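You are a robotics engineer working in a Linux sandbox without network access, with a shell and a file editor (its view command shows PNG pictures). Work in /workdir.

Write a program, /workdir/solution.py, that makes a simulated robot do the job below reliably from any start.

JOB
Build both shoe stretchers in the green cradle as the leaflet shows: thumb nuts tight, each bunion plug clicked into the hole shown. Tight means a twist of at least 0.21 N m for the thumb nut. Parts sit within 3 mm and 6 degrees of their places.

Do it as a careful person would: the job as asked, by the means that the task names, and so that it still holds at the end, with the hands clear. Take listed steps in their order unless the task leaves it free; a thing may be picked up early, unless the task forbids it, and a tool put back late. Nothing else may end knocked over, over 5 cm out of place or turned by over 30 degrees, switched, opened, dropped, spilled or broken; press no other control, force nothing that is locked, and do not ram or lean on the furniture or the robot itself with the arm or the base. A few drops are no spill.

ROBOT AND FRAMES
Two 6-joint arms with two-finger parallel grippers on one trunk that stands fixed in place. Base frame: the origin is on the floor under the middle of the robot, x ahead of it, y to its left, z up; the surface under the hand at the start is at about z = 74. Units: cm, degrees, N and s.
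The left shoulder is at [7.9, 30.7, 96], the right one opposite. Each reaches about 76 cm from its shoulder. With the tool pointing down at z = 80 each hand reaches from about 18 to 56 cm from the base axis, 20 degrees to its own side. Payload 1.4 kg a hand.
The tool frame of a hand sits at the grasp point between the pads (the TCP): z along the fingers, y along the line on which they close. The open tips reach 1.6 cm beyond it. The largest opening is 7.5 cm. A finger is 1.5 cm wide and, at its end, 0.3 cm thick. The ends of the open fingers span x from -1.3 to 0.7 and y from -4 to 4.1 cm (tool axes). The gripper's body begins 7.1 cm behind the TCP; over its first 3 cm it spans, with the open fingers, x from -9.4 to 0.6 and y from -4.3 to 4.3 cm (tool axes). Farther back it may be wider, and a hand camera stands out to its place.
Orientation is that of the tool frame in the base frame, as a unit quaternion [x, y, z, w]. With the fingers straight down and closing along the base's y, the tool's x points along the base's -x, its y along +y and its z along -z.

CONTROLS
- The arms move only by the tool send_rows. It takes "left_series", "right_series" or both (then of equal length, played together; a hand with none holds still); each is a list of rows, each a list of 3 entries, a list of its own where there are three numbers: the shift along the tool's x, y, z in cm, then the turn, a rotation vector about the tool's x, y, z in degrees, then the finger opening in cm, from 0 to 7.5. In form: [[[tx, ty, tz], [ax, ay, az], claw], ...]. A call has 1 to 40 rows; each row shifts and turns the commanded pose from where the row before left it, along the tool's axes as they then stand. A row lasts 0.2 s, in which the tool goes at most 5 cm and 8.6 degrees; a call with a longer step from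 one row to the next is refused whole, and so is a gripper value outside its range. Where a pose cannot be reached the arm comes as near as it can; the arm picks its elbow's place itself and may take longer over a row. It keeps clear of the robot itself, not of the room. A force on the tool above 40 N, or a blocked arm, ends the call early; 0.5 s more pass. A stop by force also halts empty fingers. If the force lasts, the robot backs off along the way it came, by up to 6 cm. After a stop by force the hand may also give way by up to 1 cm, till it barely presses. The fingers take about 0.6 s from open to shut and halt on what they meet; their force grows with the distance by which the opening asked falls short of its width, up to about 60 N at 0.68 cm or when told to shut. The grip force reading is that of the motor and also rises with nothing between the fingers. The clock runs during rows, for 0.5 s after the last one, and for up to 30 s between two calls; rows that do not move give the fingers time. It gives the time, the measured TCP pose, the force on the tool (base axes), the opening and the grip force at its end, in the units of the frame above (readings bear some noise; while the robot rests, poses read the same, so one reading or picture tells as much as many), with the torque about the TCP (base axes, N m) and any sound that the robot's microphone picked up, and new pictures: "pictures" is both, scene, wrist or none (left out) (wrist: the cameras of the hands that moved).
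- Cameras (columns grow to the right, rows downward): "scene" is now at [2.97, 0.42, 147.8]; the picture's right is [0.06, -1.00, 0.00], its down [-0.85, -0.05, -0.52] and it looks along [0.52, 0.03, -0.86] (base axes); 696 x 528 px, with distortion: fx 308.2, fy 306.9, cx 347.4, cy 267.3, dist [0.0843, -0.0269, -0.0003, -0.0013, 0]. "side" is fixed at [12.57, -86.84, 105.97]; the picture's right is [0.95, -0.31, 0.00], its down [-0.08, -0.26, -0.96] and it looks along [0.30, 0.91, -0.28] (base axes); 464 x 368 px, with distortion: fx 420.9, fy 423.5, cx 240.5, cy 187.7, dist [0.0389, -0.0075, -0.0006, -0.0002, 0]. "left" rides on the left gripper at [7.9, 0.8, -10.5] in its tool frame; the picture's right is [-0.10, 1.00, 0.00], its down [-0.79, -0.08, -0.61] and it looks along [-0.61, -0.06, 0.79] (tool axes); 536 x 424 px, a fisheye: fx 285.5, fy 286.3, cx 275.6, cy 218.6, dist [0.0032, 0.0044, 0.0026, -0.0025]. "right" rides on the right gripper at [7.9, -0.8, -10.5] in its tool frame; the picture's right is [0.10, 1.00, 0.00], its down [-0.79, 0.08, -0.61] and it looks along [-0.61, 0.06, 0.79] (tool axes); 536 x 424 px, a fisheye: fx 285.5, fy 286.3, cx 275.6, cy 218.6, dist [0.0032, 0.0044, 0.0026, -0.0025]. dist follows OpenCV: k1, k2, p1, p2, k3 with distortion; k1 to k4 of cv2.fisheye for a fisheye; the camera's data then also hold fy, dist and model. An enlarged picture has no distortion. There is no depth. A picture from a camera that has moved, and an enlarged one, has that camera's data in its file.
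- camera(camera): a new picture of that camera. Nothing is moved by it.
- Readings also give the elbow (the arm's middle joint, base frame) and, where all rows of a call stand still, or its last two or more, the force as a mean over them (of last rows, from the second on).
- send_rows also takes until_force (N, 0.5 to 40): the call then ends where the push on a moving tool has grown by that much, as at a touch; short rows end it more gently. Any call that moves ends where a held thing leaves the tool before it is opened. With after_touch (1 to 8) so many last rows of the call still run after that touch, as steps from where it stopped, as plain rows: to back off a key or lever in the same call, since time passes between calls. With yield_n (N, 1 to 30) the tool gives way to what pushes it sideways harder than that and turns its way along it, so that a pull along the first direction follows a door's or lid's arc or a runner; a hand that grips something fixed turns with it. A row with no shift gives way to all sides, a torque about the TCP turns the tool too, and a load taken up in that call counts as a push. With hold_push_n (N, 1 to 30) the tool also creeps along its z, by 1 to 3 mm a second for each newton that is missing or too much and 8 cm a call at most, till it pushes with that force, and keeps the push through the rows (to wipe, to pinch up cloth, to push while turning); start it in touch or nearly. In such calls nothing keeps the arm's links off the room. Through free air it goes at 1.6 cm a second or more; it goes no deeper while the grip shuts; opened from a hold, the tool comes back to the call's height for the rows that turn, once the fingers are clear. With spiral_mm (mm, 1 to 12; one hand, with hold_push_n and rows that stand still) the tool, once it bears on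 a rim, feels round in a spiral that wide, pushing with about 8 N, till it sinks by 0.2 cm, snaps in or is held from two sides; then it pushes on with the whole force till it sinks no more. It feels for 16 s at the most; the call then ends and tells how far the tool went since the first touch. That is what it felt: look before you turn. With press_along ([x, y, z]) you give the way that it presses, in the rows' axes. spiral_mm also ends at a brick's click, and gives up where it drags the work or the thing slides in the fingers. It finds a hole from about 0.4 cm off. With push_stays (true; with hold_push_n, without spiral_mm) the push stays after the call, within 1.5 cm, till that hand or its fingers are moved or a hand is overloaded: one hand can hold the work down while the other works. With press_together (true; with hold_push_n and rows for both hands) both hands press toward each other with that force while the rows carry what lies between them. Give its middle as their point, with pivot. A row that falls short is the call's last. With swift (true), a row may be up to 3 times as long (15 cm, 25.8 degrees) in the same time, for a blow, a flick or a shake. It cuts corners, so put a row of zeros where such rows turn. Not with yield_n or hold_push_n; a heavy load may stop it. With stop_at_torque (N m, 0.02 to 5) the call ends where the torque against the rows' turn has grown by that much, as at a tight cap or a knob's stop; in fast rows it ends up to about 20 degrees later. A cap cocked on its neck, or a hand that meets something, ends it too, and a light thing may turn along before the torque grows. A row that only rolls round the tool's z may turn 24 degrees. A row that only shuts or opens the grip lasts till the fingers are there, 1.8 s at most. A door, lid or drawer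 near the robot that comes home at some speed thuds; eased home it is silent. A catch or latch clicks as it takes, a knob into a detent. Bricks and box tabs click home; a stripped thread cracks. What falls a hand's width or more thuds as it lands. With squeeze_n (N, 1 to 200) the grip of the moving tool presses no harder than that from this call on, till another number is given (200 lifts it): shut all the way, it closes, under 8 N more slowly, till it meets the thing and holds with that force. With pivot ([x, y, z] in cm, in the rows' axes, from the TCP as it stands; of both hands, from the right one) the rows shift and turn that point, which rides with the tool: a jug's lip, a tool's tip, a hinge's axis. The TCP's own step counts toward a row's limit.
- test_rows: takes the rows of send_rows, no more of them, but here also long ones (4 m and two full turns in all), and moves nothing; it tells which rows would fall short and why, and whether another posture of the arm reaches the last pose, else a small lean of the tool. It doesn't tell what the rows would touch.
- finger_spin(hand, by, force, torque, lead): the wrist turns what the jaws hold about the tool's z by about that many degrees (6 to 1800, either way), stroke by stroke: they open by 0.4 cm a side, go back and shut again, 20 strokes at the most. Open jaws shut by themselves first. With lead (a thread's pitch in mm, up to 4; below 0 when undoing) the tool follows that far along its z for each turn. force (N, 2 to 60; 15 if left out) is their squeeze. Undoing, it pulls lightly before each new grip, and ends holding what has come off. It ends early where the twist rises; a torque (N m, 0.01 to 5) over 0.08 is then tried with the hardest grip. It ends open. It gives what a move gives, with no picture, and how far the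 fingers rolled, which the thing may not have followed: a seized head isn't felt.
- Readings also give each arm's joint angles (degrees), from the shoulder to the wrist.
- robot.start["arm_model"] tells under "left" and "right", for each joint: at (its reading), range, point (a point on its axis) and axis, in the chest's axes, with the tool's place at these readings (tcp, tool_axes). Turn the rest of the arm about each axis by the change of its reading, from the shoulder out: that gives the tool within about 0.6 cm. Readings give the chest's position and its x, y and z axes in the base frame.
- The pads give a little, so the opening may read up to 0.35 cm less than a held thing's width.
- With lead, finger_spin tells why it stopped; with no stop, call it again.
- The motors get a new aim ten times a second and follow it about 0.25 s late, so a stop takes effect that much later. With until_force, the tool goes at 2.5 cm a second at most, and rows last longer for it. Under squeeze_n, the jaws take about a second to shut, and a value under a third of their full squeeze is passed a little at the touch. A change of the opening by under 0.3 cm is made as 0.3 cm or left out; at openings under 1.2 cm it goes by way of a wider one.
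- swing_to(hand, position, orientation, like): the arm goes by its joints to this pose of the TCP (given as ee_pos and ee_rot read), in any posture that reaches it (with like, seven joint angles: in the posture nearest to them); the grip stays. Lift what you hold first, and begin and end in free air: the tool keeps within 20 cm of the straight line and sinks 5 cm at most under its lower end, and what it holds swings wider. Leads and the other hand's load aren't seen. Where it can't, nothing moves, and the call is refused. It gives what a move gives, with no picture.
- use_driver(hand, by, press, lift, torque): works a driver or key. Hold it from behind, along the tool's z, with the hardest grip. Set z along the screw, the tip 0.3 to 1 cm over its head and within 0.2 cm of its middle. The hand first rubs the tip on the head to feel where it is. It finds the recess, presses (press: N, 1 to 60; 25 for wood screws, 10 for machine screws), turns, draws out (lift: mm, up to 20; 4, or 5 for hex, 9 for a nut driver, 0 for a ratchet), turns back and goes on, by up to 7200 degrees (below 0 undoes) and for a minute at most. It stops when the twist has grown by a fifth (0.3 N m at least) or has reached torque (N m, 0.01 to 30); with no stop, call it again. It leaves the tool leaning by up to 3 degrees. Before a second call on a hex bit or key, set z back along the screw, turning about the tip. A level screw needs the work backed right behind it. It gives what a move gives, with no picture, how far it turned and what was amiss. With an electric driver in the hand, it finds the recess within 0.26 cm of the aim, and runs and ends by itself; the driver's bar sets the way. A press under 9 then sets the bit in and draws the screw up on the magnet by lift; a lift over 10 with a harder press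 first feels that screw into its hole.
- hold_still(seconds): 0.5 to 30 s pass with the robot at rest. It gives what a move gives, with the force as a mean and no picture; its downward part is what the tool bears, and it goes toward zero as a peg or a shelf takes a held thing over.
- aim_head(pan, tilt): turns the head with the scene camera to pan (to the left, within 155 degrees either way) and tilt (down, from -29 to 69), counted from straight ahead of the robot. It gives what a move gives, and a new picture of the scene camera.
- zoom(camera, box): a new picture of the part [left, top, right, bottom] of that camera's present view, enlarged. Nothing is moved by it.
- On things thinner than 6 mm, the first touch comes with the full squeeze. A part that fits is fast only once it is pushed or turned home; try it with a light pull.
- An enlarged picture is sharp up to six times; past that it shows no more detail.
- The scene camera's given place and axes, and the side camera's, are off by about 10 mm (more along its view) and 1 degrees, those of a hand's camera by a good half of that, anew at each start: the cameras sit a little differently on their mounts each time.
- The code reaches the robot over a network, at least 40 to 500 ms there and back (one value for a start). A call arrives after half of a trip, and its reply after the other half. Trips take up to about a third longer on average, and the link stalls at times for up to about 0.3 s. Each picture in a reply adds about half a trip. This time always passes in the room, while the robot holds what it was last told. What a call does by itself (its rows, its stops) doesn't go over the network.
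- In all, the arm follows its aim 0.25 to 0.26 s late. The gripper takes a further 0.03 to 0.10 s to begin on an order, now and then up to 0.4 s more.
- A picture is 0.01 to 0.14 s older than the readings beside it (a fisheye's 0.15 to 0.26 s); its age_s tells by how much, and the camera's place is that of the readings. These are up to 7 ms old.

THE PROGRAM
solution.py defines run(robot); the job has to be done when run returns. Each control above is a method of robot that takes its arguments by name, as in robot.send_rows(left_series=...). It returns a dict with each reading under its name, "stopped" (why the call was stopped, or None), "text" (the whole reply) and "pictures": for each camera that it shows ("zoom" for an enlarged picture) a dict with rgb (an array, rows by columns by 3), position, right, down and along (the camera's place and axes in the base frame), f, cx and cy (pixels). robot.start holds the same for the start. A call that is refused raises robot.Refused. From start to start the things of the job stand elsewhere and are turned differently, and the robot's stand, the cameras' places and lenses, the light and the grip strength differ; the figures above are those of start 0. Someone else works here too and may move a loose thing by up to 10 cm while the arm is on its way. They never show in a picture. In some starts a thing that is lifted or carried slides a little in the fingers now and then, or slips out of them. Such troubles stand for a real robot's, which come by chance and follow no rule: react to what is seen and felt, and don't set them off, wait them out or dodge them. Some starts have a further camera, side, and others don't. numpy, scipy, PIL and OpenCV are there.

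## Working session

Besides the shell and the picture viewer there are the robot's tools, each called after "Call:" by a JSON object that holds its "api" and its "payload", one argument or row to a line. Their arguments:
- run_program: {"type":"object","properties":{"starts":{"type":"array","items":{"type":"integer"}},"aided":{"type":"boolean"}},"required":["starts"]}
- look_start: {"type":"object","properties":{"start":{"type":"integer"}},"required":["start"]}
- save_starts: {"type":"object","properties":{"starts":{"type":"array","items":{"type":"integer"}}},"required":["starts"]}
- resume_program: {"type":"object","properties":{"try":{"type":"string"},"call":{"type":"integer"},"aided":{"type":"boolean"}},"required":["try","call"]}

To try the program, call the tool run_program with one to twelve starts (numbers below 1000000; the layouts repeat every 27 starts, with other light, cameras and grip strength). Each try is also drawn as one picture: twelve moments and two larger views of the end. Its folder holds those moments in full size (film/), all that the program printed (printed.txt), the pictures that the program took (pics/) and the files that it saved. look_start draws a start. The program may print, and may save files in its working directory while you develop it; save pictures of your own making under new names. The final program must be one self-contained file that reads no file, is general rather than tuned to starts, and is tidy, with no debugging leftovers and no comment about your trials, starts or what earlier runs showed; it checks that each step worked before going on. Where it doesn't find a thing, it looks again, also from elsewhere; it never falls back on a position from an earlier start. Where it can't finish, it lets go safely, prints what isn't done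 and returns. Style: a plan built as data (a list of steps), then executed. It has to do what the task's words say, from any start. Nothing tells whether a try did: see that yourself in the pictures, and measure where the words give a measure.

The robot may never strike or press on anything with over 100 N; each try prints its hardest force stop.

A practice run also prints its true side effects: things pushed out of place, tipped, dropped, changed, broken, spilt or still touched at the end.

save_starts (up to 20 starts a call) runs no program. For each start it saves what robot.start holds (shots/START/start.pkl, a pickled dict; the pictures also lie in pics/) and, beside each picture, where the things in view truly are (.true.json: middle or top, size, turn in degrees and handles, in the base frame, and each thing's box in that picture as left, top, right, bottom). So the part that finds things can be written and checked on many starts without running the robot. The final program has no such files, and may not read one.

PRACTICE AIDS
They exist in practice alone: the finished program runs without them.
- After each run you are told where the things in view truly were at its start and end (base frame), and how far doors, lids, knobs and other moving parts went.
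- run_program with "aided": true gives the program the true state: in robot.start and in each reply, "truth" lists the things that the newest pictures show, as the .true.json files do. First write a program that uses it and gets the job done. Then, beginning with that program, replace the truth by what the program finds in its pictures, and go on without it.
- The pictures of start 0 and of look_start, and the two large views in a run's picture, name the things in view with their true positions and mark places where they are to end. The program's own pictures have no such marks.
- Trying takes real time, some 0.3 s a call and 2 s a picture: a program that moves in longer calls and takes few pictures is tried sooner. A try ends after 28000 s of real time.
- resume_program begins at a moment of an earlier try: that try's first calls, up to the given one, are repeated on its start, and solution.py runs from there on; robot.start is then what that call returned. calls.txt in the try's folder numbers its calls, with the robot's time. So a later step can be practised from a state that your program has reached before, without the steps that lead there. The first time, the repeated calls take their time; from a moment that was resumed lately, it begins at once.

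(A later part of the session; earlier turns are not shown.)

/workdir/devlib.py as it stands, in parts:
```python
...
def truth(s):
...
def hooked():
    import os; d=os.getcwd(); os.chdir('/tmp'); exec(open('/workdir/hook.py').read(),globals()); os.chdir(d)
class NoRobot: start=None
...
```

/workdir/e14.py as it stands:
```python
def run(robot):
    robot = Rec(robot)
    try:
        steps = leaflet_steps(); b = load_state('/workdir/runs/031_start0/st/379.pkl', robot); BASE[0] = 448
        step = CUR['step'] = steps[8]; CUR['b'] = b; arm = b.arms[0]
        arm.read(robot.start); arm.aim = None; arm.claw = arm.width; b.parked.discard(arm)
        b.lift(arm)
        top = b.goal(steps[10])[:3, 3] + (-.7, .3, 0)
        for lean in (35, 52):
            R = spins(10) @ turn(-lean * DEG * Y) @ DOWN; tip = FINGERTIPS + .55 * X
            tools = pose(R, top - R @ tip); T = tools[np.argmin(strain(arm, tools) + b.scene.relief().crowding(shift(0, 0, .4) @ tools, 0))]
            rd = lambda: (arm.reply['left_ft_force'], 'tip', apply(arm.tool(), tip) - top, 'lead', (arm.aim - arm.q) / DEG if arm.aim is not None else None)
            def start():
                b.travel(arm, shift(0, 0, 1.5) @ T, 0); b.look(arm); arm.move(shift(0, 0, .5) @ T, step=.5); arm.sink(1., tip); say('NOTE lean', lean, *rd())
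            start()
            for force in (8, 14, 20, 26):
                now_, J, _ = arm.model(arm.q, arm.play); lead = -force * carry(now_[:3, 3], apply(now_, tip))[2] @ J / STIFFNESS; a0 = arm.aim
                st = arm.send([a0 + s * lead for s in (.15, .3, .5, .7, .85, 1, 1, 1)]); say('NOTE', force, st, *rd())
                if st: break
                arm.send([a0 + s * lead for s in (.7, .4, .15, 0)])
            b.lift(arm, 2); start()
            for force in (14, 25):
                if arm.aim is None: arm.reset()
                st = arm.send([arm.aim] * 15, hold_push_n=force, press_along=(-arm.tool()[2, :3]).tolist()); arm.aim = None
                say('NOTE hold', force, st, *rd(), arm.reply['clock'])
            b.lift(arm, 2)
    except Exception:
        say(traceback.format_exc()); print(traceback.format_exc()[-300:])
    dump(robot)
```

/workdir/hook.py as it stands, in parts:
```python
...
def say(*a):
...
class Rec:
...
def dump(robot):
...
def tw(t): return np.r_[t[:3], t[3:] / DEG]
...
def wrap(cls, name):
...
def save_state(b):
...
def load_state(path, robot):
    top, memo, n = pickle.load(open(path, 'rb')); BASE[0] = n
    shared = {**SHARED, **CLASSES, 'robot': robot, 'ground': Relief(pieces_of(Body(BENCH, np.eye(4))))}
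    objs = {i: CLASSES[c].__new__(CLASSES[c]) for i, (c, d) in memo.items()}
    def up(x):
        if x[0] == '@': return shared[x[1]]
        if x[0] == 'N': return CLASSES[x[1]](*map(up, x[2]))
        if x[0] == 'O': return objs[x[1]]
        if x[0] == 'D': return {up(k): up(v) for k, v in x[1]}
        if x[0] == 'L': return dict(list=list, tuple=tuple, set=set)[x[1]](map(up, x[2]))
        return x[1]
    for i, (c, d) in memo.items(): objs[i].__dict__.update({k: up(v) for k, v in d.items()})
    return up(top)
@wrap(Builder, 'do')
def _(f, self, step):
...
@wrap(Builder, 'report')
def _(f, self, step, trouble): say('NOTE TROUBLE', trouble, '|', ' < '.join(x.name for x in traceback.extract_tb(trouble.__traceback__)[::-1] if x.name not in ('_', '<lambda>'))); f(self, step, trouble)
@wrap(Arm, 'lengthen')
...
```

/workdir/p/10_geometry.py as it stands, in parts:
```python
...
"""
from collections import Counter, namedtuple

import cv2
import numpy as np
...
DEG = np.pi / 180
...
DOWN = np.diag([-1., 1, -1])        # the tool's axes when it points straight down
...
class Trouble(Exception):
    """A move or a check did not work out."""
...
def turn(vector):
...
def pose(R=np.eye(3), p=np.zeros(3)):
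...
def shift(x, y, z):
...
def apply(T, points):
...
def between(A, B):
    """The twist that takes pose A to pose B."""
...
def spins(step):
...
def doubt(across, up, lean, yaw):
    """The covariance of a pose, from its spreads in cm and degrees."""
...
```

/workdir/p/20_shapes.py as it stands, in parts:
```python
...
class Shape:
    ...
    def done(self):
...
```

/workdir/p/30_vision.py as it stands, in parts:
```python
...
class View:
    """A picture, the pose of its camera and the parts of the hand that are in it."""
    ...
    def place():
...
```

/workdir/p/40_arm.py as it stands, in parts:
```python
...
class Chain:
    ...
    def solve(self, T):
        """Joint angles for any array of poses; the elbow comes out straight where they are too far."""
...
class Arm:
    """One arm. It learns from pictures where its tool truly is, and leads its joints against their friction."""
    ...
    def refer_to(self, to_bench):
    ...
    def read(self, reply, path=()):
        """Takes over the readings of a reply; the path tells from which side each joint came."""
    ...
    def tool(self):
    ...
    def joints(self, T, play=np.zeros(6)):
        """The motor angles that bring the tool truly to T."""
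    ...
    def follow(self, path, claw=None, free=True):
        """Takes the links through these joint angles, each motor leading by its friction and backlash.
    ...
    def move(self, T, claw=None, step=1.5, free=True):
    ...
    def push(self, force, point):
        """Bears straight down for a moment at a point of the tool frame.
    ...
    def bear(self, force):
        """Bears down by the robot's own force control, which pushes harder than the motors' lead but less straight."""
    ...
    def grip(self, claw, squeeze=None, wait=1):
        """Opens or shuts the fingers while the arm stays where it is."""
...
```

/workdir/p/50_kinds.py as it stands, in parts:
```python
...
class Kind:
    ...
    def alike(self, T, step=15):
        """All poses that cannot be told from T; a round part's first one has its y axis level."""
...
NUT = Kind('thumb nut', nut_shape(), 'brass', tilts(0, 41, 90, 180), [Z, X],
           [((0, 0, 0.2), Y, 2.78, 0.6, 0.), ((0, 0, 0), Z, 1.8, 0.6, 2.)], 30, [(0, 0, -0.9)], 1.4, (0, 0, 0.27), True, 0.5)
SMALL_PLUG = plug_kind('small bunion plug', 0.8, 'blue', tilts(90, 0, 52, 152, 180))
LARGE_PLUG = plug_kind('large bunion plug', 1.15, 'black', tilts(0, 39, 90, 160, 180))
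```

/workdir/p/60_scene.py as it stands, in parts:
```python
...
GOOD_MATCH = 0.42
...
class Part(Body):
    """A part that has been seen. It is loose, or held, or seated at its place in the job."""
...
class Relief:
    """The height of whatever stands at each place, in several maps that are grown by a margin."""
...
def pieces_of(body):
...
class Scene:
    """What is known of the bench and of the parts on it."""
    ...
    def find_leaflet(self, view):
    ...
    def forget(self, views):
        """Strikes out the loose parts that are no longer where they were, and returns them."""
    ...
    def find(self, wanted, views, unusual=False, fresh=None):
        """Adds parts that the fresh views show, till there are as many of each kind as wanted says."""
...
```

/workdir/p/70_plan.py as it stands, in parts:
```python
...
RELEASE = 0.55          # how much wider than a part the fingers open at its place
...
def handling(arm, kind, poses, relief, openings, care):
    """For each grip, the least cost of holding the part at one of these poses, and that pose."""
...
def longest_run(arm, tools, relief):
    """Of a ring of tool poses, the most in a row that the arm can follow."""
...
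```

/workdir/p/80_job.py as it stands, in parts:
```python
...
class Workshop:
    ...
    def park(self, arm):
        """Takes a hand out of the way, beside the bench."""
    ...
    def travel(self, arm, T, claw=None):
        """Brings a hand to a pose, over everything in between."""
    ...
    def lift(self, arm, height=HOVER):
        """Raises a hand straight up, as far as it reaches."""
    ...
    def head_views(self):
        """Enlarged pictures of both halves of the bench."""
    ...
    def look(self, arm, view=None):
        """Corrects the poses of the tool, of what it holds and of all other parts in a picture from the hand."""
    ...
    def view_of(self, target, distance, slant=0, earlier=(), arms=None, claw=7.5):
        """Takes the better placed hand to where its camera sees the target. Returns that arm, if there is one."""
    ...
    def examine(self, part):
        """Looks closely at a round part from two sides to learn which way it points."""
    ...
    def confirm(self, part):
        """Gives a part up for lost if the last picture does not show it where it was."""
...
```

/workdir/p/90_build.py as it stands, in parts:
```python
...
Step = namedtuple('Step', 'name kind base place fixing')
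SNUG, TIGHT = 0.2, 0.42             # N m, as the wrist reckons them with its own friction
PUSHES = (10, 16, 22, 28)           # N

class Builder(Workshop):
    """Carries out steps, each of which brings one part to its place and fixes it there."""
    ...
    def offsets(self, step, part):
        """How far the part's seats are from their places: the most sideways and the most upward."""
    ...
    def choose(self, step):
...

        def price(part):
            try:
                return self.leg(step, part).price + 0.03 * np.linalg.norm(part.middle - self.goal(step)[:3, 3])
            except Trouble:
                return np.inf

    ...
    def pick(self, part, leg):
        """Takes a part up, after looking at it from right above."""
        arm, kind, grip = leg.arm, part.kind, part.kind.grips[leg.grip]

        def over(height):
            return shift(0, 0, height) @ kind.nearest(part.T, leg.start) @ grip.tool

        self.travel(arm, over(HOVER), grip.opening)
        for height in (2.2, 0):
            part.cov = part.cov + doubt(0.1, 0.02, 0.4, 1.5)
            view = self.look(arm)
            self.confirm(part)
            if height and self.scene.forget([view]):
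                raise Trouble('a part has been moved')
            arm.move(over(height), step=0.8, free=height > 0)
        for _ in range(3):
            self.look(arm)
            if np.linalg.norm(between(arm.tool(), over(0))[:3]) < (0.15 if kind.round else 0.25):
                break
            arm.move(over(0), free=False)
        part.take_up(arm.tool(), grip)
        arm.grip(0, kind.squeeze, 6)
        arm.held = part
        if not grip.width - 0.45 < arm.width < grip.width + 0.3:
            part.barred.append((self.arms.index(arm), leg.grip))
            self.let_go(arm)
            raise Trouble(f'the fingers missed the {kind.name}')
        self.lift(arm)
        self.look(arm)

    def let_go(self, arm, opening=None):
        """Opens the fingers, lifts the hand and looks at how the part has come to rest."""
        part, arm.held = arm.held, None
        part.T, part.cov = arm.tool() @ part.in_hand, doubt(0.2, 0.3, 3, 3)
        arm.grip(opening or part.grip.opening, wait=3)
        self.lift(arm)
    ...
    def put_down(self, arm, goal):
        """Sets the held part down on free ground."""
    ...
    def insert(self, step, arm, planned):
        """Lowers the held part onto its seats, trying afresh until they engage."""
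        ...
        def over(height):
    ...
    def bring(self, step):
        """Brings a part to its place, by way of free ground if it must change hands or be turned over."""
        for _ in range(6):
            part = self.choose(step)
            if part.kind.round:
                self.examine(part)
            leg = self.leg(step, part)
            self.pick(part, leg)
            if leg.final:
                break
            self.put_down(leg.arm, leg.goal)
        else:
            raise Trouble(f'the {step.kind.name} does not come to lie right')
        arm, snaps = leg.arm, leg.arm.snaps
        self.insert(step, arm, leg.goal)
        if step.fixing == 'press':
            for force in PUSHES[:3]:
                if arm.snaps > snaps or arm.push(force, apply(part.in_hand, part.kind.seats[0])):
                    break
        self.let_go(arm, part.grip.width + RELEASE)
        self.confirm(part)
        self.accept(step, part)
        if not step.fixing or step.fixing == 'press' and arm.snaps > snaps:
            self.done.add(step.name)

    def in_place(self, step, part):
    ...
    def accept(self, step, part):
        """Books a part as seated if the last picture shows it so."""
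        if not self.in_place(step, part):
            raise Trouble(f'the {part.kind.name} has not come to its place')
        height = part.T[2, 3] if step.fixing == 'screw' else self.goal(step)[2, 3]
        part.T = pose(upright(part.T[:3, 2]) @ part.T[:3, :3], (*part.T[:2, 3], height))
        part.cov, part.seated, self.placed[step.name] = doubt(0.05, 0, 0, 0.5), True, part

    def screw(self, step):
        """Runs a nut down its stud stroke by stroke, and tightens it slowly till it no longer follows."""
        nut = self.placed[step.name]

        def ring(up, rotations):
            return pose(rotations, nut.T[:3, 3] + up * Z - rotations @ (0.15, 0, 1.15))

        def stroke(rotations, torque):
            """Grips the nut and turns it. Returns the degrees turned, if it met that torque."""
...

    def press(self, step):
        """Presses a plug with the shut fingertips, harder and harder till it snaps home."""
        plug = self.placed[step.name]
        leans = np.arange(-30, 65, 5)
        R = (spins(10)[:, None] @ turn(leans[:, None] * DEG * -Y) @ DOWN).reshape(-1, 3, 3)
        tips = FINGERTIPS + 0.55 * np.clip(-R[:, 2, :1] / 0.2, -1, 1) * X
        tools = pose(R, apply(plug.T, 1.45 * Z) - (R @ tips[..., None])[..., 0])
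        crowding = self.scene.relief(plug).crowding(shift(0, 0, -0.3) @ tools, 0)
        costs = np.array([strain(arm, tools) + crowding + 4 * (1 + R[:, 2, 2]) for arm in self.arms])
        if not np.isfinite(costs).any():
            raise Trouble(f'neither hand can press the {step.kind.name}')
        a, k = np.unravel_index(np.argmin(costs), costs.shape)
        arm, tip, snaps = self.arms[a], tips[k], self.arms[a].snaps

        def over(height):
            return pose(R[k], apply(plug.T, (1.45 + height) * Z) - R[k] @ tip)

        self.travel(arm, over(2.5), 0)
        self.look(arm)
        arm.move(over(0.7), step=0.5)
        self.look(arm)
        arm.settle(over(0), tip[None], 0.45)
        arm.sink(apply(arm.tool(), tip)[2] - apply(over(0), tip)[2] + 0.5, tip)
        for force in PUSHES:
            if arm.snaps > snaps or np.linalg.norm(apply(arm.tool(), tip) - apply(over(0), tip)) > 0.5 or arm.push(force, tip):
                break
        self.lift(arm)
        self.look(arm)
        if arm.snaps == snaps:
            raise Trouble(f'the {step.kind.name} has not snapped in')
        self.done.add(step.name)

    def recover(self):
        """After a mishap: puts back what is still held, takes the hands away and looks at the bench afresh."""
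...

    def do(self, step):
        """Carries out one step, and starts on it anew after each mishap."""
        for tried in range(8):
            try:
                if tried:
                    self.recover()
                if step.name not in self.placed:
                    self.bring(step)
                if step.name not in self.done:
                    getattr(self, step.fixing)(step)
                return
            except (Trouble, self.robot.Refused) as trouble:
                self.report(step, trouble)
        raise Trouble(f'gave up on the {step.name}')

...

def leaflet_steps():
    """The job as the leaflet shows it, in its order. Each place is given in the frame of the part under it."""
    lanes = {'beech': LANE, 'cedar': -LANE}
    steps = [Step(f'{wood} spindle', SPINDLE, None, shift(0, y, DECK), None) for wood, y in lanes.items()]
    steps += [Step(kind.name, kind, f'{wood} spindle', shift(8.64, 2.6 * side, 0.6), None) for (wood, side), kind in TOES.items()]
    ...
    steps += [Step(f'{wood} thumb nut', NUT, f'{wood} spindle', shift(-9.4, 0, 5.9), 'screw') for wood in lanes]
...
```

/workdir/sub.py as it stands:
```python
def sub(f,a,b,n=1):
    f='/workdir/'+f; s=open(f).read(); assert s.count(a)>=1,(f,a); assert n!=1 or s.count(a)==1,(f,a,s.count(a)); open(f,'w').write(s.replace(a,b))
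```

```bash
cd /workdir && cat > /tmp/ed.py <<'EOF'
import sys,re; sys.path.insert(0,'/workdir')
from sub import sub
f='p/90_build.py'
s=open('/workdir/'+f).read()
a=s.index('    def screw(self, step):'); b=s.index('    def press(self, step):')
s=s[:a]+'''    def stroke(self, arm, tools, squeeze, feel=0, idle=0.):
        """Grips a nut and turns it through these tool poses, so many of them one by one to feel it.

        The pads slip before the thread can strip. Returns the most twist that was felt beyond the idle reading.
        """
        start, twist = shift(0, 0, 0.15) @ tools[0], -idle
        for _ in range(2):
            if np.linalg.norm(between(arm.tool(), start)[:3]) > 0.15:
                arm.move(start, step=0.6, free=False)
        arm.grip(0, squeeze, 5)
        if abs(arm.width - 2.7) > 0.35:
            raise Trouble('the fingers missed the thumb nut')
        for piece in np.split(tools[1:], range(1, feel + 1)):
            if len(piece) and twist < (TIGHT if len(piece) == 1 else SNUG):
                arm.follow([arm.joints(T) for T in piece], free=False)
                twist = max(twist, arm.reply[arm.name + '_wrist_torque'][2] - idle)
        arm.grip(4.2, wait=2)
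        return twist

    def screw(self, step):
        """Runs a nut down its stud stroke by stroke, till it has twice held more than the twist asked for."""
        nut = self.placed[step.name]

        def ring(up, rotations):
            return pose(rotations, nut.T[:3, 3] + up * Z - rotations @ (0.15, 0, 1.15))

        def swing(to):
            here = np.argmin(np.linalg.norm(turns - arm.tool()[:3, :3], axis=(1, 2)))
            arm.follow([arm.joints(T) for T in ring(0.45, turns[here::to])], free=False)

        relief, options = self.scene.relief(nut), []
        for arm in self.arms:
            for lean in (0, 12, 24):
                R = spins(6)[::-1] @ turn(-lean * DEG * Y) @ DOWN
                R = R[longest_run(arm, ring(0, R), relief)]
                options.append((min(len(R), 34) - 0.5 * lean + (arm not in self.parked), arm, R))
        _, arm, turns = max(options, key=lambda option: option[0])
        if len(turns) < 7:
            raise Trouble('neither hand can turn the thumb nut')
        self.travel(arm, ring(2.5, turns[0]), 4.2)
        squeeze, idle, twist, held = 40, [0.1], 0, 0
        for _ in range(10 + 600 // len(turns)):
            nut.cov = doubt(0.03, 0.3, 0, 1)
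            self.look(arm)
            up, snug = self.offsets(step, nut)[1], twist > SNUG
            twist = self.stroke(arm, ring(-0.05, turns), squeeze, 6 * (snug or up < 0.12), np.median(idle))
            held = held + 1 if twist > TIGHT else held * (twist > SNUG)
            if held == 2 and up < 0.25:
                self.lift(arm)
                self.done.add(step.name)
                return
            if held == 2:
                swing(1)
                held, twist = 0, self.stroke(arm, ring(0.05, turns[::-1]), 60)
            elif snug and SNUG < twist <= TIGHT:
                squeeze = min(squeeze + 10, 60)
            elif up > 0.2:
                idle.append(twist + np.median(idle))
            swing(-1)
        raise Trouble('the thumb nut does not come tight')

'''+s[b:]
a=s.index('    def do(self, step):'); b=s.index('def leaflet_steps')
s=s[:a]+'''    def attempt(self, name, action, tries=8):
        """Does a thing, and starts on it anew after each mishap. Tells whether it was done in the end."""
        for tried in range(tries):
            try:
                if tried:
                    self.recover()
                action()
                return True
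            except (Trouble, self.robot.Refused, ValueError, IndexError) as trouble:
                self.report(name, trouble)
        return False

    def report(self, name, trouble):
        print(f'{name}: {trouble}')

    def do(self, step):
        """Carries out what is left to do of one step."""
        if step.name not in self.placed:
            self.bring(step)
        if step.name not in self.done:
            getattr(self, step.fixing)(step)

    def inspect(self):
        """Looks the work over from several sides, and strikes out the steps whose part no view shows in place."""
        views, doubtful = [], list(self.steps)
        for x, y in ((0, 0), (8, 6), (8, -6), (-8, 0)):
            arm = self.view_of((x, y, 4), 24, 35, views) if doubtful else None
            if arm:
                for part in self.placed.values():
                    part.cov = part.cov + doubt(0.08, 0.05, 0.3, 0.5)
                views.append(self.look(arm))
                doubtful = [step for step in doubtful for part in [self.placed[step.name]]
                            if part.match < 0.8 * GOOD_MATCH or not self.in_place(step, part)]
        self.done -= {step.name for step in doubtful}

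    def withdraw(self):
        """Takes both hands, empty, away from the work."""
        if any(arm.held for arm in self.arms):
            self.recover()
        for arm in self.arms:
            self.park(arm)


'''+s[b:]
open('/workdir/'+f,'w').write(s)
sub(f,'''SNUG, TIGHT = 0.2, 0.42             # N m, as the wrist reckons them with its own friction
PUSHES = (10, 16, 22, 28)           # N''','''SNUG, TIGHT = 0.13, 0.3             # N m
PUSHES = (10, 16, 22, 26)           # N''')
sub(f,'''        def price(part):
            try:''','''        def price(part):
            if self.offsets(step, part)[0] < 0.5:
                return 0
            try:''')
sub(f,'''                self.examine(part)
            leg = self.leg(step, part)
''','''                self.examine(part)
            if self.in_place(step, part):
                return self.accept(step, part)
            self.done.discard(step.name)
            leg = self.leg(step, part)
''')
sub(f,'''        self.let_go(arm, part.grip.width + RELEASE)
        self.confirm(part)
        self.accept(step, part)
        if not step.fixing or step.fixing == 'press' and arm.snaps > snaps:
            self.done.add(step.name)
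''','''            if arm.snaps > snaps:
                self.done.add(step.name)
        self.let_go(arm, part.grip.width + RELEASE)
        self.confirm(part)
        self.accept(step, part)
''')
sub(f,'''        part.cov, part.seated, self.placed[step.name] = doubt(0.05, 0, 0, 0.5), True, part
''','''        part.cov, part.seated, self.placed[step.name] = doubt(0.05, 0, 0, 0.5), True, part
        self.scene.ground = Relief([piece for body in (self.scene.bench, *self.placed.values()) for piece in pieces_of(body)])
        if not step.fixing:
            self.done.add(step.name)
''')
sub(f,'''        for force in PUSHES:
            if arm.snaps > snaps or np.linalg.norm(apply(arm.tool(), tip) - apply(over(0), tip)) > 0.5 or arm.push(force, tip):
                break
        self.lift(arm)
''','''        for force in PUSHES:
            if pressing() and arm.push(force, tip):
                break
        if pressing():
            arm.bear(PUSHES[-1])
        self.lift(arm)
''')
sub(f,'''        self.travel(arm, over(2.5), 0)
''','''        def pressing():
            return arm.snaps == snaps and np.linalg.norm(apply(arm.tool(), tip) - apply(over(0), tip)) < 0.5

        self.travel(arm, over(2.5), 0)
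''')
sub(f,'''            self.lift(arm)
            if arm.held:
                self.put_down(arm, part.origin)
        views = self.head_views()
        self.scene.forget(views)
        self.scene.find(self.wanted, views)
''','''            self.lift(arm)
            if arm.held:
                self.put_down(arm, part.origin)
        if self.scene:
            views = self.head_views()
            self.scene.forget(views)
            self.scene.find(self.wanted, views)
''')
s=open('/workdir/'+f).read()
s+='''

def run(robot):
    steps = leaflet_steps()
    builder = Builder(robot, steps)
    if builder.attempt('survey', builder.survey, 3):
        for step in steps:
            if not builder.attempt(step.name, partial(builder.do, step)) and step.name not in builder.placed:
                break
        else:
            builder.attempt('inspection', builder.inspect, 2)
    builder.attempt('withdrawal', builder.withdraw, 3)
    missing = [step.name for step in steps if step.name not in builder.done]
    print('Not done: ' + '; '.join(missing) if missing else 'Both shoe stretchers are built.')
'''
open('/workdir/'+f,'w').write(s)
sub('p/10_geometry.py','from collections import Counter, namedtuple\n','from collections import Counter, namedtuple\nfrom functools import partial\n')
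sub('hook.py','''    return up(top)
''','''    b = up(top); b.scene.ground = Relief([piece for body in (b.scene.bench, *b.placed.values()) for piece in pieces_of(body)])
    return b
''')
sub('hook.py',"def _(f, self, step, trouble): say('NOTE TROUBLE', trouble,","def _(f, self, step, trouble): say('NOTE TROUBLE', type(trouble).__name__, trouble,")
open('/workdir/hook.py','a').write('''@wrap(Arm, 'bear')
def _(f, self, force): b = self.tool(); f(self, force); say('  PUSH bear', force, tw(between(b, self.tool())), self.reply[self.name + '_ft_force'])
@wrap(Builder, 'inspect')
def _(f, self):
    say('===== inspect clock', self.arms[0].reply['clock']); save_state(self); f(self)
    for s in self.steps: p = self.placed[s.name]; say('  INSPECT', s.name, s.name in self.done, f'{p.match:.2f}/{p.shown}', np.array(self.offsets(s, p)))
final_run = run
def resume(robot, path, first=0, last=99):
    steps = leaflet_steps(); b = load_state(path, robot); b.steps = steps
    for step in steps[first:last]:
        if not b.attempt(step.name, partial(b.do, step), 4) and step.name not in b.placed: break
    else:
        if last == 99: b.attempt('inspection', b.inspect, 2)
    b.attempt('withdrawal', b.withdraw, 3); say('===== END', [s.name for s in steps if s.name not in b.done])
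def logged(robot, f, *a):
    robot = Rec(robot)
    try: f(robot, *a)
    except Exception: say(traceback.format_exc()); print(traceback.format_exc()[-300:])
    say('===== END'); dump(robot)
''')
open('/workdir/full.py','w').write('''def run(robot): logged(robot, final_run)
''')
EOF
python3 /tmp/ed.py && ./mk full.py && cat > t18.py <<'EOF'
exec(open('devlib.py').read())
class R: pass
steps=leaflet_steps()
seen=set()
def world(s):
    T,o=truth(s)
    r=R(); r.start=pickle.load(open(f'shots/{s}/start.pkl','rb'))
    arms=[Arm(r,'left'),Arm(r,'right')]; tb=shift(*-o)
    for a in arms: a.refer_to(tb)
    return T,o,arms,Scene(tb)
if __name__=='__main__':
  for s in range(17):
    T,o,arms,sc=world(s); key=tuple(np.round(o,1))
    if key in seen: continue
    seen.add(key); print(s,o[:2],end=' ')
    placed={}; out=[]
    for st in steps:
        goal=placed[st.base].T@st.place if st.base else st.place
        k=st.kind
        if st.fixing=='press':
            rel=sc.relief(); w=np.array([g.width for g in k.grips])
            c=np.array([handling(arm,k,k.alike(shift(0,0,k.slide)@goal),rel,w+RELEASE,1.)[0] for arm in arms]).min(0)
            lean=np.array([np.arctan2(-g.tool[2,0],-g.tool[2,2])/DEG if abs(g.tool[2,1])<.1 else np.nan for g in k.grips])
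            out.append('/'.join(f"{c[np.abs(lean-l)<1].min():.1f}" for l in (-45,-40,-35,0,55,60)))
        placed[st.name]=p=Part(k,goal,None); sc.parts.append(p)
    print('  '.join(out))
EOF
time python3 t18.py
```

```text
0 [50.5  4.5] 10.0/12.1/inf/inf/5.2/6.4  inf/inf/inf/inf/7.5/7.2  5.3/2.1/2.2/inf/5.2/6.4  3.1/2.9/2.8/inf/5.2/6.3  inf/inf/inf/inf/12.0/14.1  inf/inf/inf/inf/12.0/14.0  9.9/6.1/5.8/inf/5.2/7.5
1 [50.5  9.5] inf/inf/inf/inf/5.2/6.3  inf/inf/inf/inf/9.2/8.8  5.5/2.2/1.5/5.7/5.2/6.3  4.7/3.4/4.1/inf/5.1/6.3  inf/inf/inf/inf/12.0/14.0  inf/inf/inf/inf/11.9/14.0  inf/inf/3.1/inf/5.1/7.5
2 [50.5 14.5] inf/inf/inf/inf/5.3/6.9  inf/inf/inf/inf/9.3/10.4  5.4/2.1/1.8/4.1/5.3/6.4  6.2/6.5/5.5/inf/5.2/6.4  inf/inf/inf/inf/12.1/14.1  inf/inf/inf/inf/12.1/14.1  inf/inf/2.8/inf/5.2/7.6
3 [40.5  9.5] 4.8/2.4/2.0/2.2/5.2/6.4  inf/inf/5.4/inf/5.7/6.8  4.9/1.5/1.3/0.4/5.2/6.4  1.7/1.5/1.3/1.7/5.2/6.3  inf/inf/inf/5.5/12.0/14.1  inf/inf/inf/inf/12.0/14.0  inf/inf/4.2/0.5/5.2/7.5
4 [50.5 19.5] 9.7/6.6/6.0/inf/5.2/6.4  inf/inf/inf/inf/9.2/10.4  4.9/1.5/1.3/1.9/5.2/6.4  1.8/1.7/1.6/inf/5.1/6.3  inf/inf/inf/inf/12.0/14.1  inf/inf/inf/inf/12.0/14.1  inf/inf/3.0/5.4/5.2/7.5
5 [45.5 14.5] 5.2/2.7/2.5/inf/5.2/6.4  inf/inf/inf/inf/7.3/7.1  4.9/1.5/1.3/0.4/5.2/6.4  2.2/1.9/1.8/3.8/5.2/6.4  inf/inf/inf/inf/12.0/14.1  inf/inf/inf/inf/12.0/14.1  inf/inf/2.0/1.2/5.2/7.6
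7 [50.5 24.5] 7.8/6.1/7.2/inf/5.3/6.9  inf/inf/inf/inf/9.3/10.4  5.0/1.5/1.3/2.0/5.3/6.4  2.5/2.4/2.3/5.8/5.3/6.4  inf/inf/inf/inf/12.1/14.1  inf/inf/inf/inf/12.1/14.1  inf/inf/3.8/3.1/5.3/7.6
8 [45.5 19.5] 6.8/4.2/4.1/inf/5.2/6.4  inf/inf/inf/inf/9.2/10.0  4.9/1.5/1.3/0.4/5.2/6.4  1.7/1.5/1.3/1.4/5.2/6.3  inf/inf/inf/inf/12.0/14.1  inf/inf/inf/inf/12.0/14.0  inf/inf/2.0/0.5/5.2/7.5
9 [40.5 19.5] 4.9/2.2/1.8/0.9/5.2/6.4  inf/inf/4.6/2.9/6.3/6.9  4.9/1.5/1.3/0.4/5.2/6.4  1.7/1.5/1.3/0.4/5.2/6.4  inf/inf/inf/2.6/12.0/14.1  inf/inf/inf/inf/12.0/14.1  inf/inf/2.0/0.4/5.2/7.6
12 [55.5 14.5] inf/inf/inf/inf/5.3/6.9  inf/inf/inf/inf/9.4/10.4  5.6/2.3/2.7/inf/5.3/6.4  inf/inf/inf/inf/5.3/6.5  inf/inf/inf/inf/12.1/14.1  inf/inf/inf/inf/13.6/14.4  inf/inf/inf/inf/6.9/7.9
15 [40.5  4.5] 4.6/2.2/1.9/3.3/5.2/6.4  10.3/7.2/6.5/inf/5.6/6.8  4.9/1.5/1.3/0.4/5.2/6.4  1.7/1.5/1.3/0.8/5.1/6.3  inf/inf/inf/inf/12.0/14.1  inf/inf/inf/inf/11.9/14.0  inf/inf/1.3/1.8/5.1/7.5
16 [55.5 19.5] inf/inf/inf/inf/5.2/6.7  inf/inf/inf/inf/9.2/10.4  6.7/3.7/3.4/inf/5.2/6.4  5.4/6.4/inf/inf/5.2/6.4  inf/inf/inf/inf/12.0/14.1  inf/inf/inf/inf/12.1/14.1  inf/inf/inf/inf/5.9/7.8
real	0m10.970s
user	0m9.897s
sys	0m1.087s
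```

```bash
cd /workdir && cat > t19.py <<'EOF'
exec(open('t18.py').read().split("if __name__")[0])
KS={'small bunion plug':SMALL_PLUG,'large bunion plug':LARGE_PLUG,'thumb nut':NUT}
for s in range(17):
    T,o,arms,sc=world(s)
    sc.find_leaflet(View(arms[0].robot.start['pictures']['scene'],shift(*-o)))
    placed={}
    for st in steps[:10]:
        placed[st.name]=p=Part(st.kind,placed[st.base].T@st.place if st.base else st.place,None); sc.parts.append(p)
    rel=sc.relief(); out=[]
    for t in T:
        if t['name'] in KS:
            k=KS[t['name']]; c=np.array(t['centre'])-o; op=np.array([g.opening for g in k.grips]); r=[]
            for yaw in (range(0,360,90) if t['tilt']>5 else [0]):
                R_=turn((yaw+t['yaw'])*DEG*Z)@turn(t['tilt']*DEG*Y); P=pose(R_,c-R_@k.shape.middle)
                r.append(min(handling(a,k,k.alike(P),rel,op,.3)[0].min() for a in arms))
            if max(r)>5: out.append(f"{t['name'][:5]}({c[0]:.1f},{c[1]:.1f},{c[2]:.1f}) t{t['tilt']:.0f} "+'/'.join(f'{x:.0f}' for x in r))
    print(s,o[:2],sc.leaflet.T[:2,3],' | '.join(out))
EOF
time python3 t19.py
```

```text
0 [50.5  4.5] [23.04  3.41] thumb(7.1,43.3,0.9) t0 7 | small(20.1,23.0,0.2) t154 inf/inf/9/inf | small(-3.8,-45.3,-0.1) t90 2/3/6/7
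1 [50.5  9.5] [23.71  6.76] small(17.9,21.0,0.8) t90 6/3/6/3 | small(10.4,43.2,0.8) t90 inf/inf/14/inf
2 [50.5 14.5] [22.17 -4.65] small(-10.0,45.2,-0.1) t90 8/2/inf/inf
3 [40.5  9.5] [20.98 -0.82] small(10.3,43.6,0.8) t90 8/4/3/11
4 [50.5 19.5] [23.17  1.48] thumb(19.0,-28.0,0.1) t12 11/11/9/inf | small(-19.3,24.4,-0.1) t90 2/5/5/7 | small(-14.1,45.0,-0.1) t90 6/6/6/1
5 [45.5 14.5] [22.32  3.44] small(5.2,43.4,0.8) t90 7/5/7/2 | small(12.4,40.8,0.8) t90 6/14/inf/14
6 [50.5 19.5] [24.38  6.64] thumb(6.5,45.5,0.5) t90 6/8/6/8 | small(-18.8,26.7,-0.1) t90 5/7/7/7 | small(-19.2,-20.7,-0.1) t90 1/7/5/7
7 [50.5 24.5] [22.94  5.43] thumb(18.8,-37.0,0.4) t53 inf/inf/inf/15 | small(16.9,33.1,0.8) t90 8/10/6/10 | small(-19.1,26.4,-0.1) t90 6/1/6/3 | small(17.2,-19.4,0.8) t90 10/6/10/7
8 [45.5 19.5] [23.55 -4.17] small(-4.7,38.0,0.8) t90 8/inf/inf/inf | small(14.0,40.4,0.8) t90 6/11/5/11
9 [40.5 19.5] [24.1  5. ] small(-19.5,27.7,-0.1) t90 6/3/6/1
10 [50.5  4.5] [25.49 -9.26] small(10.4,43.6,0.8) t90 8/inf/5/7 | small(13.6,38.8,0.8) t90 7/4/7/3 | small(17.6,-43.5,0.8) t90 5/7/4/7
11 [50.5 14.5] [25.21 -0.51] small(-0.9,-43.1,0.8) t90 inf/inf/5/13 | small(17.2,-22.1,0.8) t90 5/8/5/8
12 [55.5 14.5] [23.9  -8.42] small(4.6,-45.0,-0.1) t90 12/11/12/5
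13 [50.5 19.5] [24.26 -8.33] thumb(18.8,24.9,0.4) t55 inf/5/inf/5 | small(15.4,-45.3,-0.1) t90 inf/inf/inf/inf
14 [45.5 19.5] [22.05 -0.41] small(10.4,43.5,0.8) t90 13/9/13/9 | small(25.5,-27.4,-0.1) t90 inf/inf/inf/inf
15 [40.5  4.5] [23.85  2.17] 
16 [55.5 19.5] [22.25  3.73] small(18.8,-30.4,0.2) t180 inf/inf/inf/inf
real	1m2.533s
user	1m0.873s
sys	0m4.682s
```

```bash
cd /workdir && cat > t20.py <<'EOF'
exec(open('t18.py').read().split("if __name__")[0])
for s,c in ((16,(18.8,-30.4,-.1)),(14,(25.5,-27.4,-.1)),(13,(15.4,-45.3,-.1)),(7,(18.8,-37,.4)),(0,(20.1,23,0)),(1,(10.4,43.2,.8)),(13,(18.8,24.9,.4)),(4,(19,-28,.1))):
    T,o,arms,sc=world(s); c=np.array(c); arm=arms[int(c[1]<0)]
    d=c-arm.chain.points[0]; b=np.arctan2(d[1],d[0]); out=[]
    for flip in (0,180):
      for lean in range(10,70,5):
        R_=turn(b*Z)@turn(-lean*DEG*Y)@DOWN@turn(flip*DEG*Z); q=arm.chain.solve(pose(R_,c-R_@(.3,0,1.3)))
        out.append(f'{lean}:{(q[2]-arm.chain.zero[2])/DEG:.0f}')
      out.append('|')
    print(s,c+o,'r',np.hypot(*d[:2]).round(1),' '.join(out))
print(arm.chain.links,arm.chain.wrist,arm.chain.crossing,arm.chain.shoulder,arm.chain.limits/DEG,arm.chain.zero/DEG, q/DEG)
print((turn(-40*DEG*Y)@DOWN))
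EOF
python3 t20.py
```

```text
16 [ 74.3 -10.9  74.8] r 70.9 10:0 15:0 20:0 25:0 30:0 35:0 40:0 45:0 50:0 55:19 60:33 65:41 | 10:0 15:0 20:0 25:0 30:0 35:22 40:35 45:42 50:47 55:51 60:52 65:52 |
14 [71.  -7.9 74.8] r 68.6 10:0 15:0 20:0 25:0 30:0 35:0 40:0 45:0 50:26 55:39 60:47 65:54 | 10:0 15:0 20:0 25:0 30:29 35:41 40:49 45:55 50:59 55:61 60:62 65:62 |
13 [ 65.9 -25.8  74.8] r 60.0 10:0 15:0 20:0 25:0 30:33 35:47 40:57 45:65 50:72 55:78 60:83 65:87 | 10:36 15:49 20:59 25:67 30:74 35:79 40:84 45:87 50:90 55:91 60:92 65:91 |
7 [ 69.3 -12.5  75.3] r 65.7 10:0 15:0 20:0 25:0 30:0 35:0 40:18 45:36 50:47 55:56 60:62 65:67 | 10:0 15:0 20:23 25:39 30:49 35:57 40:63 45:68 50:71 55:73 60:74 65:74 |
0 [70.6 27.5 74.9] r 64.6 10:0 15:0 20:0 25:0 30:0 35:0 40:29 45:43 50:53 55:60 60:66 65:71 | 10:0 15:5 20:33 25:45 30:54 35:62 40:67 45:72 50:75 55:77 60:77 65:77 |
1 [60.9 52.7 75.7] r 59.4 10:0 15:0 20:0 25:15 30:37 35:50 40:60 45:68 50:75 55:81 60:85 65:89 | 10:40 15:52 20:62 25:69 30:76 35:82 40:86 45:90 50:92 55:94 60:94 65:94 |
13 [69.3 44.4 75.3] r 64.9 10:0 15:0 20:0 25:0 30:0 35:0 40:26 45:41 50:51 55:59 60:65 65:70 | 10:0 15:0 20:30 25:43 30:53 35:60 40:66 45:71 50:74 55:76 60:77 65:76 |
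4 [69.5 -8.5 75. ] r 67.0 10:0 15:0 20:0 25:0 30:0 35:0 40:0 45:24 50:39 55:49 60:56 65:61 | 10:0 15:0 20:0 25:28 30:41 35:50 40:57 45:62 50:66 55:68 60:69 65:69 |
(np.float64(26.401244288858816), np.float64(25.22555053908636)) 7.4013326284143215 [ -4.41  -0.   -16.63] (np.float64(1.9972230721679511), np.float64(21.099999999999994)) [[-148.  173.]
 [ -88.  118.]
 [   2.  175.]
 [ -88.   88.]
 [   2.  178.]
 [-118.  118.]] [ 0.   89.99 13.77 76.24 90.    0.  ] [  18.71   76.54   82.36  -43.9    90.01 -180.  ]
[[-0.77  0.    0.64]
 [ 0.    1.    0.  ]
 [-0.64  0.   -0.77]]
```

Call:
{"api": "run_program", "payload": {
  "starts": [9,12]
}}

```text
start 9: the program ran to its end; ended at 2395 s after 1333 calls; force stops 0; side effects: none; picture: runs/034_start9/film.png
truly, at the start (base frame, cm): stretcher spindle middle [40.0, 38.0, 78.1], turned 0.0 degrees; left beech toe half middle [48.1, 53.9, 76.7], turned 0.0 degrees; right beech toe half middle [48.1, 46.2, 76.7], turned 0.0 degrees; beech heel block middle [24.9, 60.0, 76.3], turned -85.0 degrees; stretcher spindle middle [40.0, 1.0, 78.1], turned 0.0 degrees; left cedar toe half middle [48.1, -7.1, 76.7], turned 0.0 degrees; right cedar toe half middle [48.1, -14.8, 76.7], turned 0.0 degrees; cedar heel block middle [29.3, -8.6, 76.3], turned 17.0 degrees; thumb nut middle [30.2, 44.2, 75.8], turned 133.0 degrees; thumb nut middle [29.5, -17.4, 75.8], turned -139.0 degrees; small bunion plug middle [36.7, 51.0, 75.7], turned 170.0 degrees; small bunion plug middle [21.0, 47.2, 74.8], turned -115.0 degrees; small bunion plug middle [57.1, -13.9, 75.7], turned 172.0 degrees; small bunion plug middle [39.1, -30.6, 74.8], turned 92.0 degrees; large bunion plug middle [45.7, 64.8, 75.1], turned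 62.0 degrees; large bunion plug middle [24.6, -24.1, 76.0], turned 163.0 degrees
truly, at the end (base frame, cm): stretcher spindle middle [38.9, 25.6, 79.5], turned 0.0 degrees; left beech toe half middle [49.0, 28.1, 78.7], turned -1.0 degrees; right beech toe half middle [48.9, 23.0, 78.7], turned -1.0 degrees; beech heel block middle [31.1, 25.6, 79.9], turned 0.0 degrees; stretcher spindle middle [38.9, 13.3, 79.5], turned 0.0 degrees; left cedar toe half middle [49.1, 15.8, 78.7], turned 1.0 degrees; right cedar toe half middle [49.0, 10.6, 78.7], turned -1.0 degrees; cedar heel block middle [31.1, 13.2, 79.9], turned 0.0 degrees; thumb nut middle [31.0, 25.7, 82.2], turned -120.0 degrees; thumb nut middle [31.0, 13.3, 82.2], turned 179.0 degrees; small bunion plug middle [52.5, 27.6, 79.8], turned 116.0 degrees; small bunion plug middle [44.0, 11.1, 80.7], turned -90.0 degrees; small bunion plug middle [43.9, 23.5, 80.7], turned 91.0 degrees; small bunion plug middle [52.7, 15.4, 79.8], turned -151.0 degrees; large bunion plug middle [49.2, 11.0, 79.8], turned 44.0 degrees; large bunion plug middle [49.1, 27.7, 79.8], turned -97.0 degrees
right cedar toe half: the right arm stopped: stopped in row 7 (right hand): the held thing left the tool; the commanded pose is now the measured one
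small bunion plug in the left beech toe half: the small bunion plug does not go in
Both shoe stretchers are built.

start 12: the program ran to its end; ended at 391 s after 231 calls; force stops 0; side effects: none; picture: runs/034_start12/film.png
truly, at the start (base frame, cm): stretcher spindle middle [55.0, 33.0, 78.1], turned 0.0 degrees; left beech toe half middle [63.1, 48.9, 76.7], turned 0.0 degrees; right beech toe half middle [63.1, 41.2, 76.7], turned 0.0 degrees; beech heel block middle [45.3, 40.9, 76.3], turned -96.0 degrees; stretcher spindle middle [55.0, -4.0, 78.1], turned 0.0 degrees; left cedar toe half middle [63.1, -12.1, 76.7], turned 0.0 degrees; right cedar toe half middle [63.1, -19.8, 76.7], turned 0.0 degrees; cedar heel block middle [49.8, -19.6, 76.3], turned 157.0 degrees; thumb nut middle [38.8, 38.9, 75.8], turned -16.0 degrees; thumb nut middle [38.6, -11.8, 75.8], turned -1.0 degrees; small bunion plug middle [42.1, 49.4, 75.7], turned -176.0 degrees; small bunion plug middle [42.0, 57.0, 75.7], turned -167.0 degrees; small bunion plug middle [40.9, -26.7, 75.7], turned -172.0 degrees; small bunion plug middle [60.1, -30.5, 74.8], turned -19.0 degrees; large bunion plug middle [52.7, 43.5, 76.0], turned 130.0 degrees; large bunion plug middle [43.1, -17.9, 76.0], turned -72.0 degrees
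truly, at the end (base frame, cm): stretcher spindle middle [54.0, 20.8, 79.5], turned 0.0 degrees; left beech toe half middle [64.1, 23.4, 78.7], turned -2.0 degrees; right beech toe half middle [64.2, 18.2, 78.7], turned -1.0 degrees; beech heel block middle [45.3, 40.9, 76.3], turned -96.0 degrees; stretcher spindle middle [53.9, 8.3, 79.5], turned 0.0 degrees; left cedar toe half middle [64.1, 10.8, 78.7], turned 0.0 degrees; right cedar toe half middle [63.1, -19.9, 76.7], turned 0.0 degrees; cedar heel block middle [49.8, -19.6, 76.3], turned 157.0 degrees; thumb nut middle [38.8, 38.9, 75.8], turned -16.0 degrees; thumb nut middle [38.6, -11.8, 75.8], turned -1.0 degrees; small bunion plug middle [42.1, 49.5, 75.7], turned 94.0 degrees; small bunion plug middle [42.0, 57.1, 75.7], turned 106.0 degrees; small bunion plug middle [40.9, -26.5, 75.7], turned 100.0 degrees; small bunion plug middle [60.1, -30.5, 74.8], turned -19.0 degrees; large bunion plug middle [52.7, 43.5, 76.0], turned 130.0 degrees; large bunion plug middle [43.1, -17.9, 76.0], turned -72.0 degrees
right cedar toe half: neither hand can place the right cedar toe half
right cedar toe half: neither hand can place the right cedar toe half
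right cedar toe half: neither hand can place the right cedar toe half
right cedar toe half: neither hand can place the right cedar toe half
right cedar toe half: neither hand can place the right cedar toe half
right cedar toe half: neither hand can place the right cedar toe half
right cedar toe half: neither hand can place the right cedar toe half
right cedar toe half: neither hand can place the right cedar toe half
Not done: right cedar toe half; beech heel block; cedar heel block; beech thumb nut; cedar thumb nut; small bunion plug in the left beech toe half; small bunion plug in the left cedar toe half; small bunion plug in the right beech toe half; small bunion plug in the right cedar toe half; large bunion plug in the left beech toe half; large bunion plug in the right cedar toe half; large bunion plug in the left cedar toe half
```

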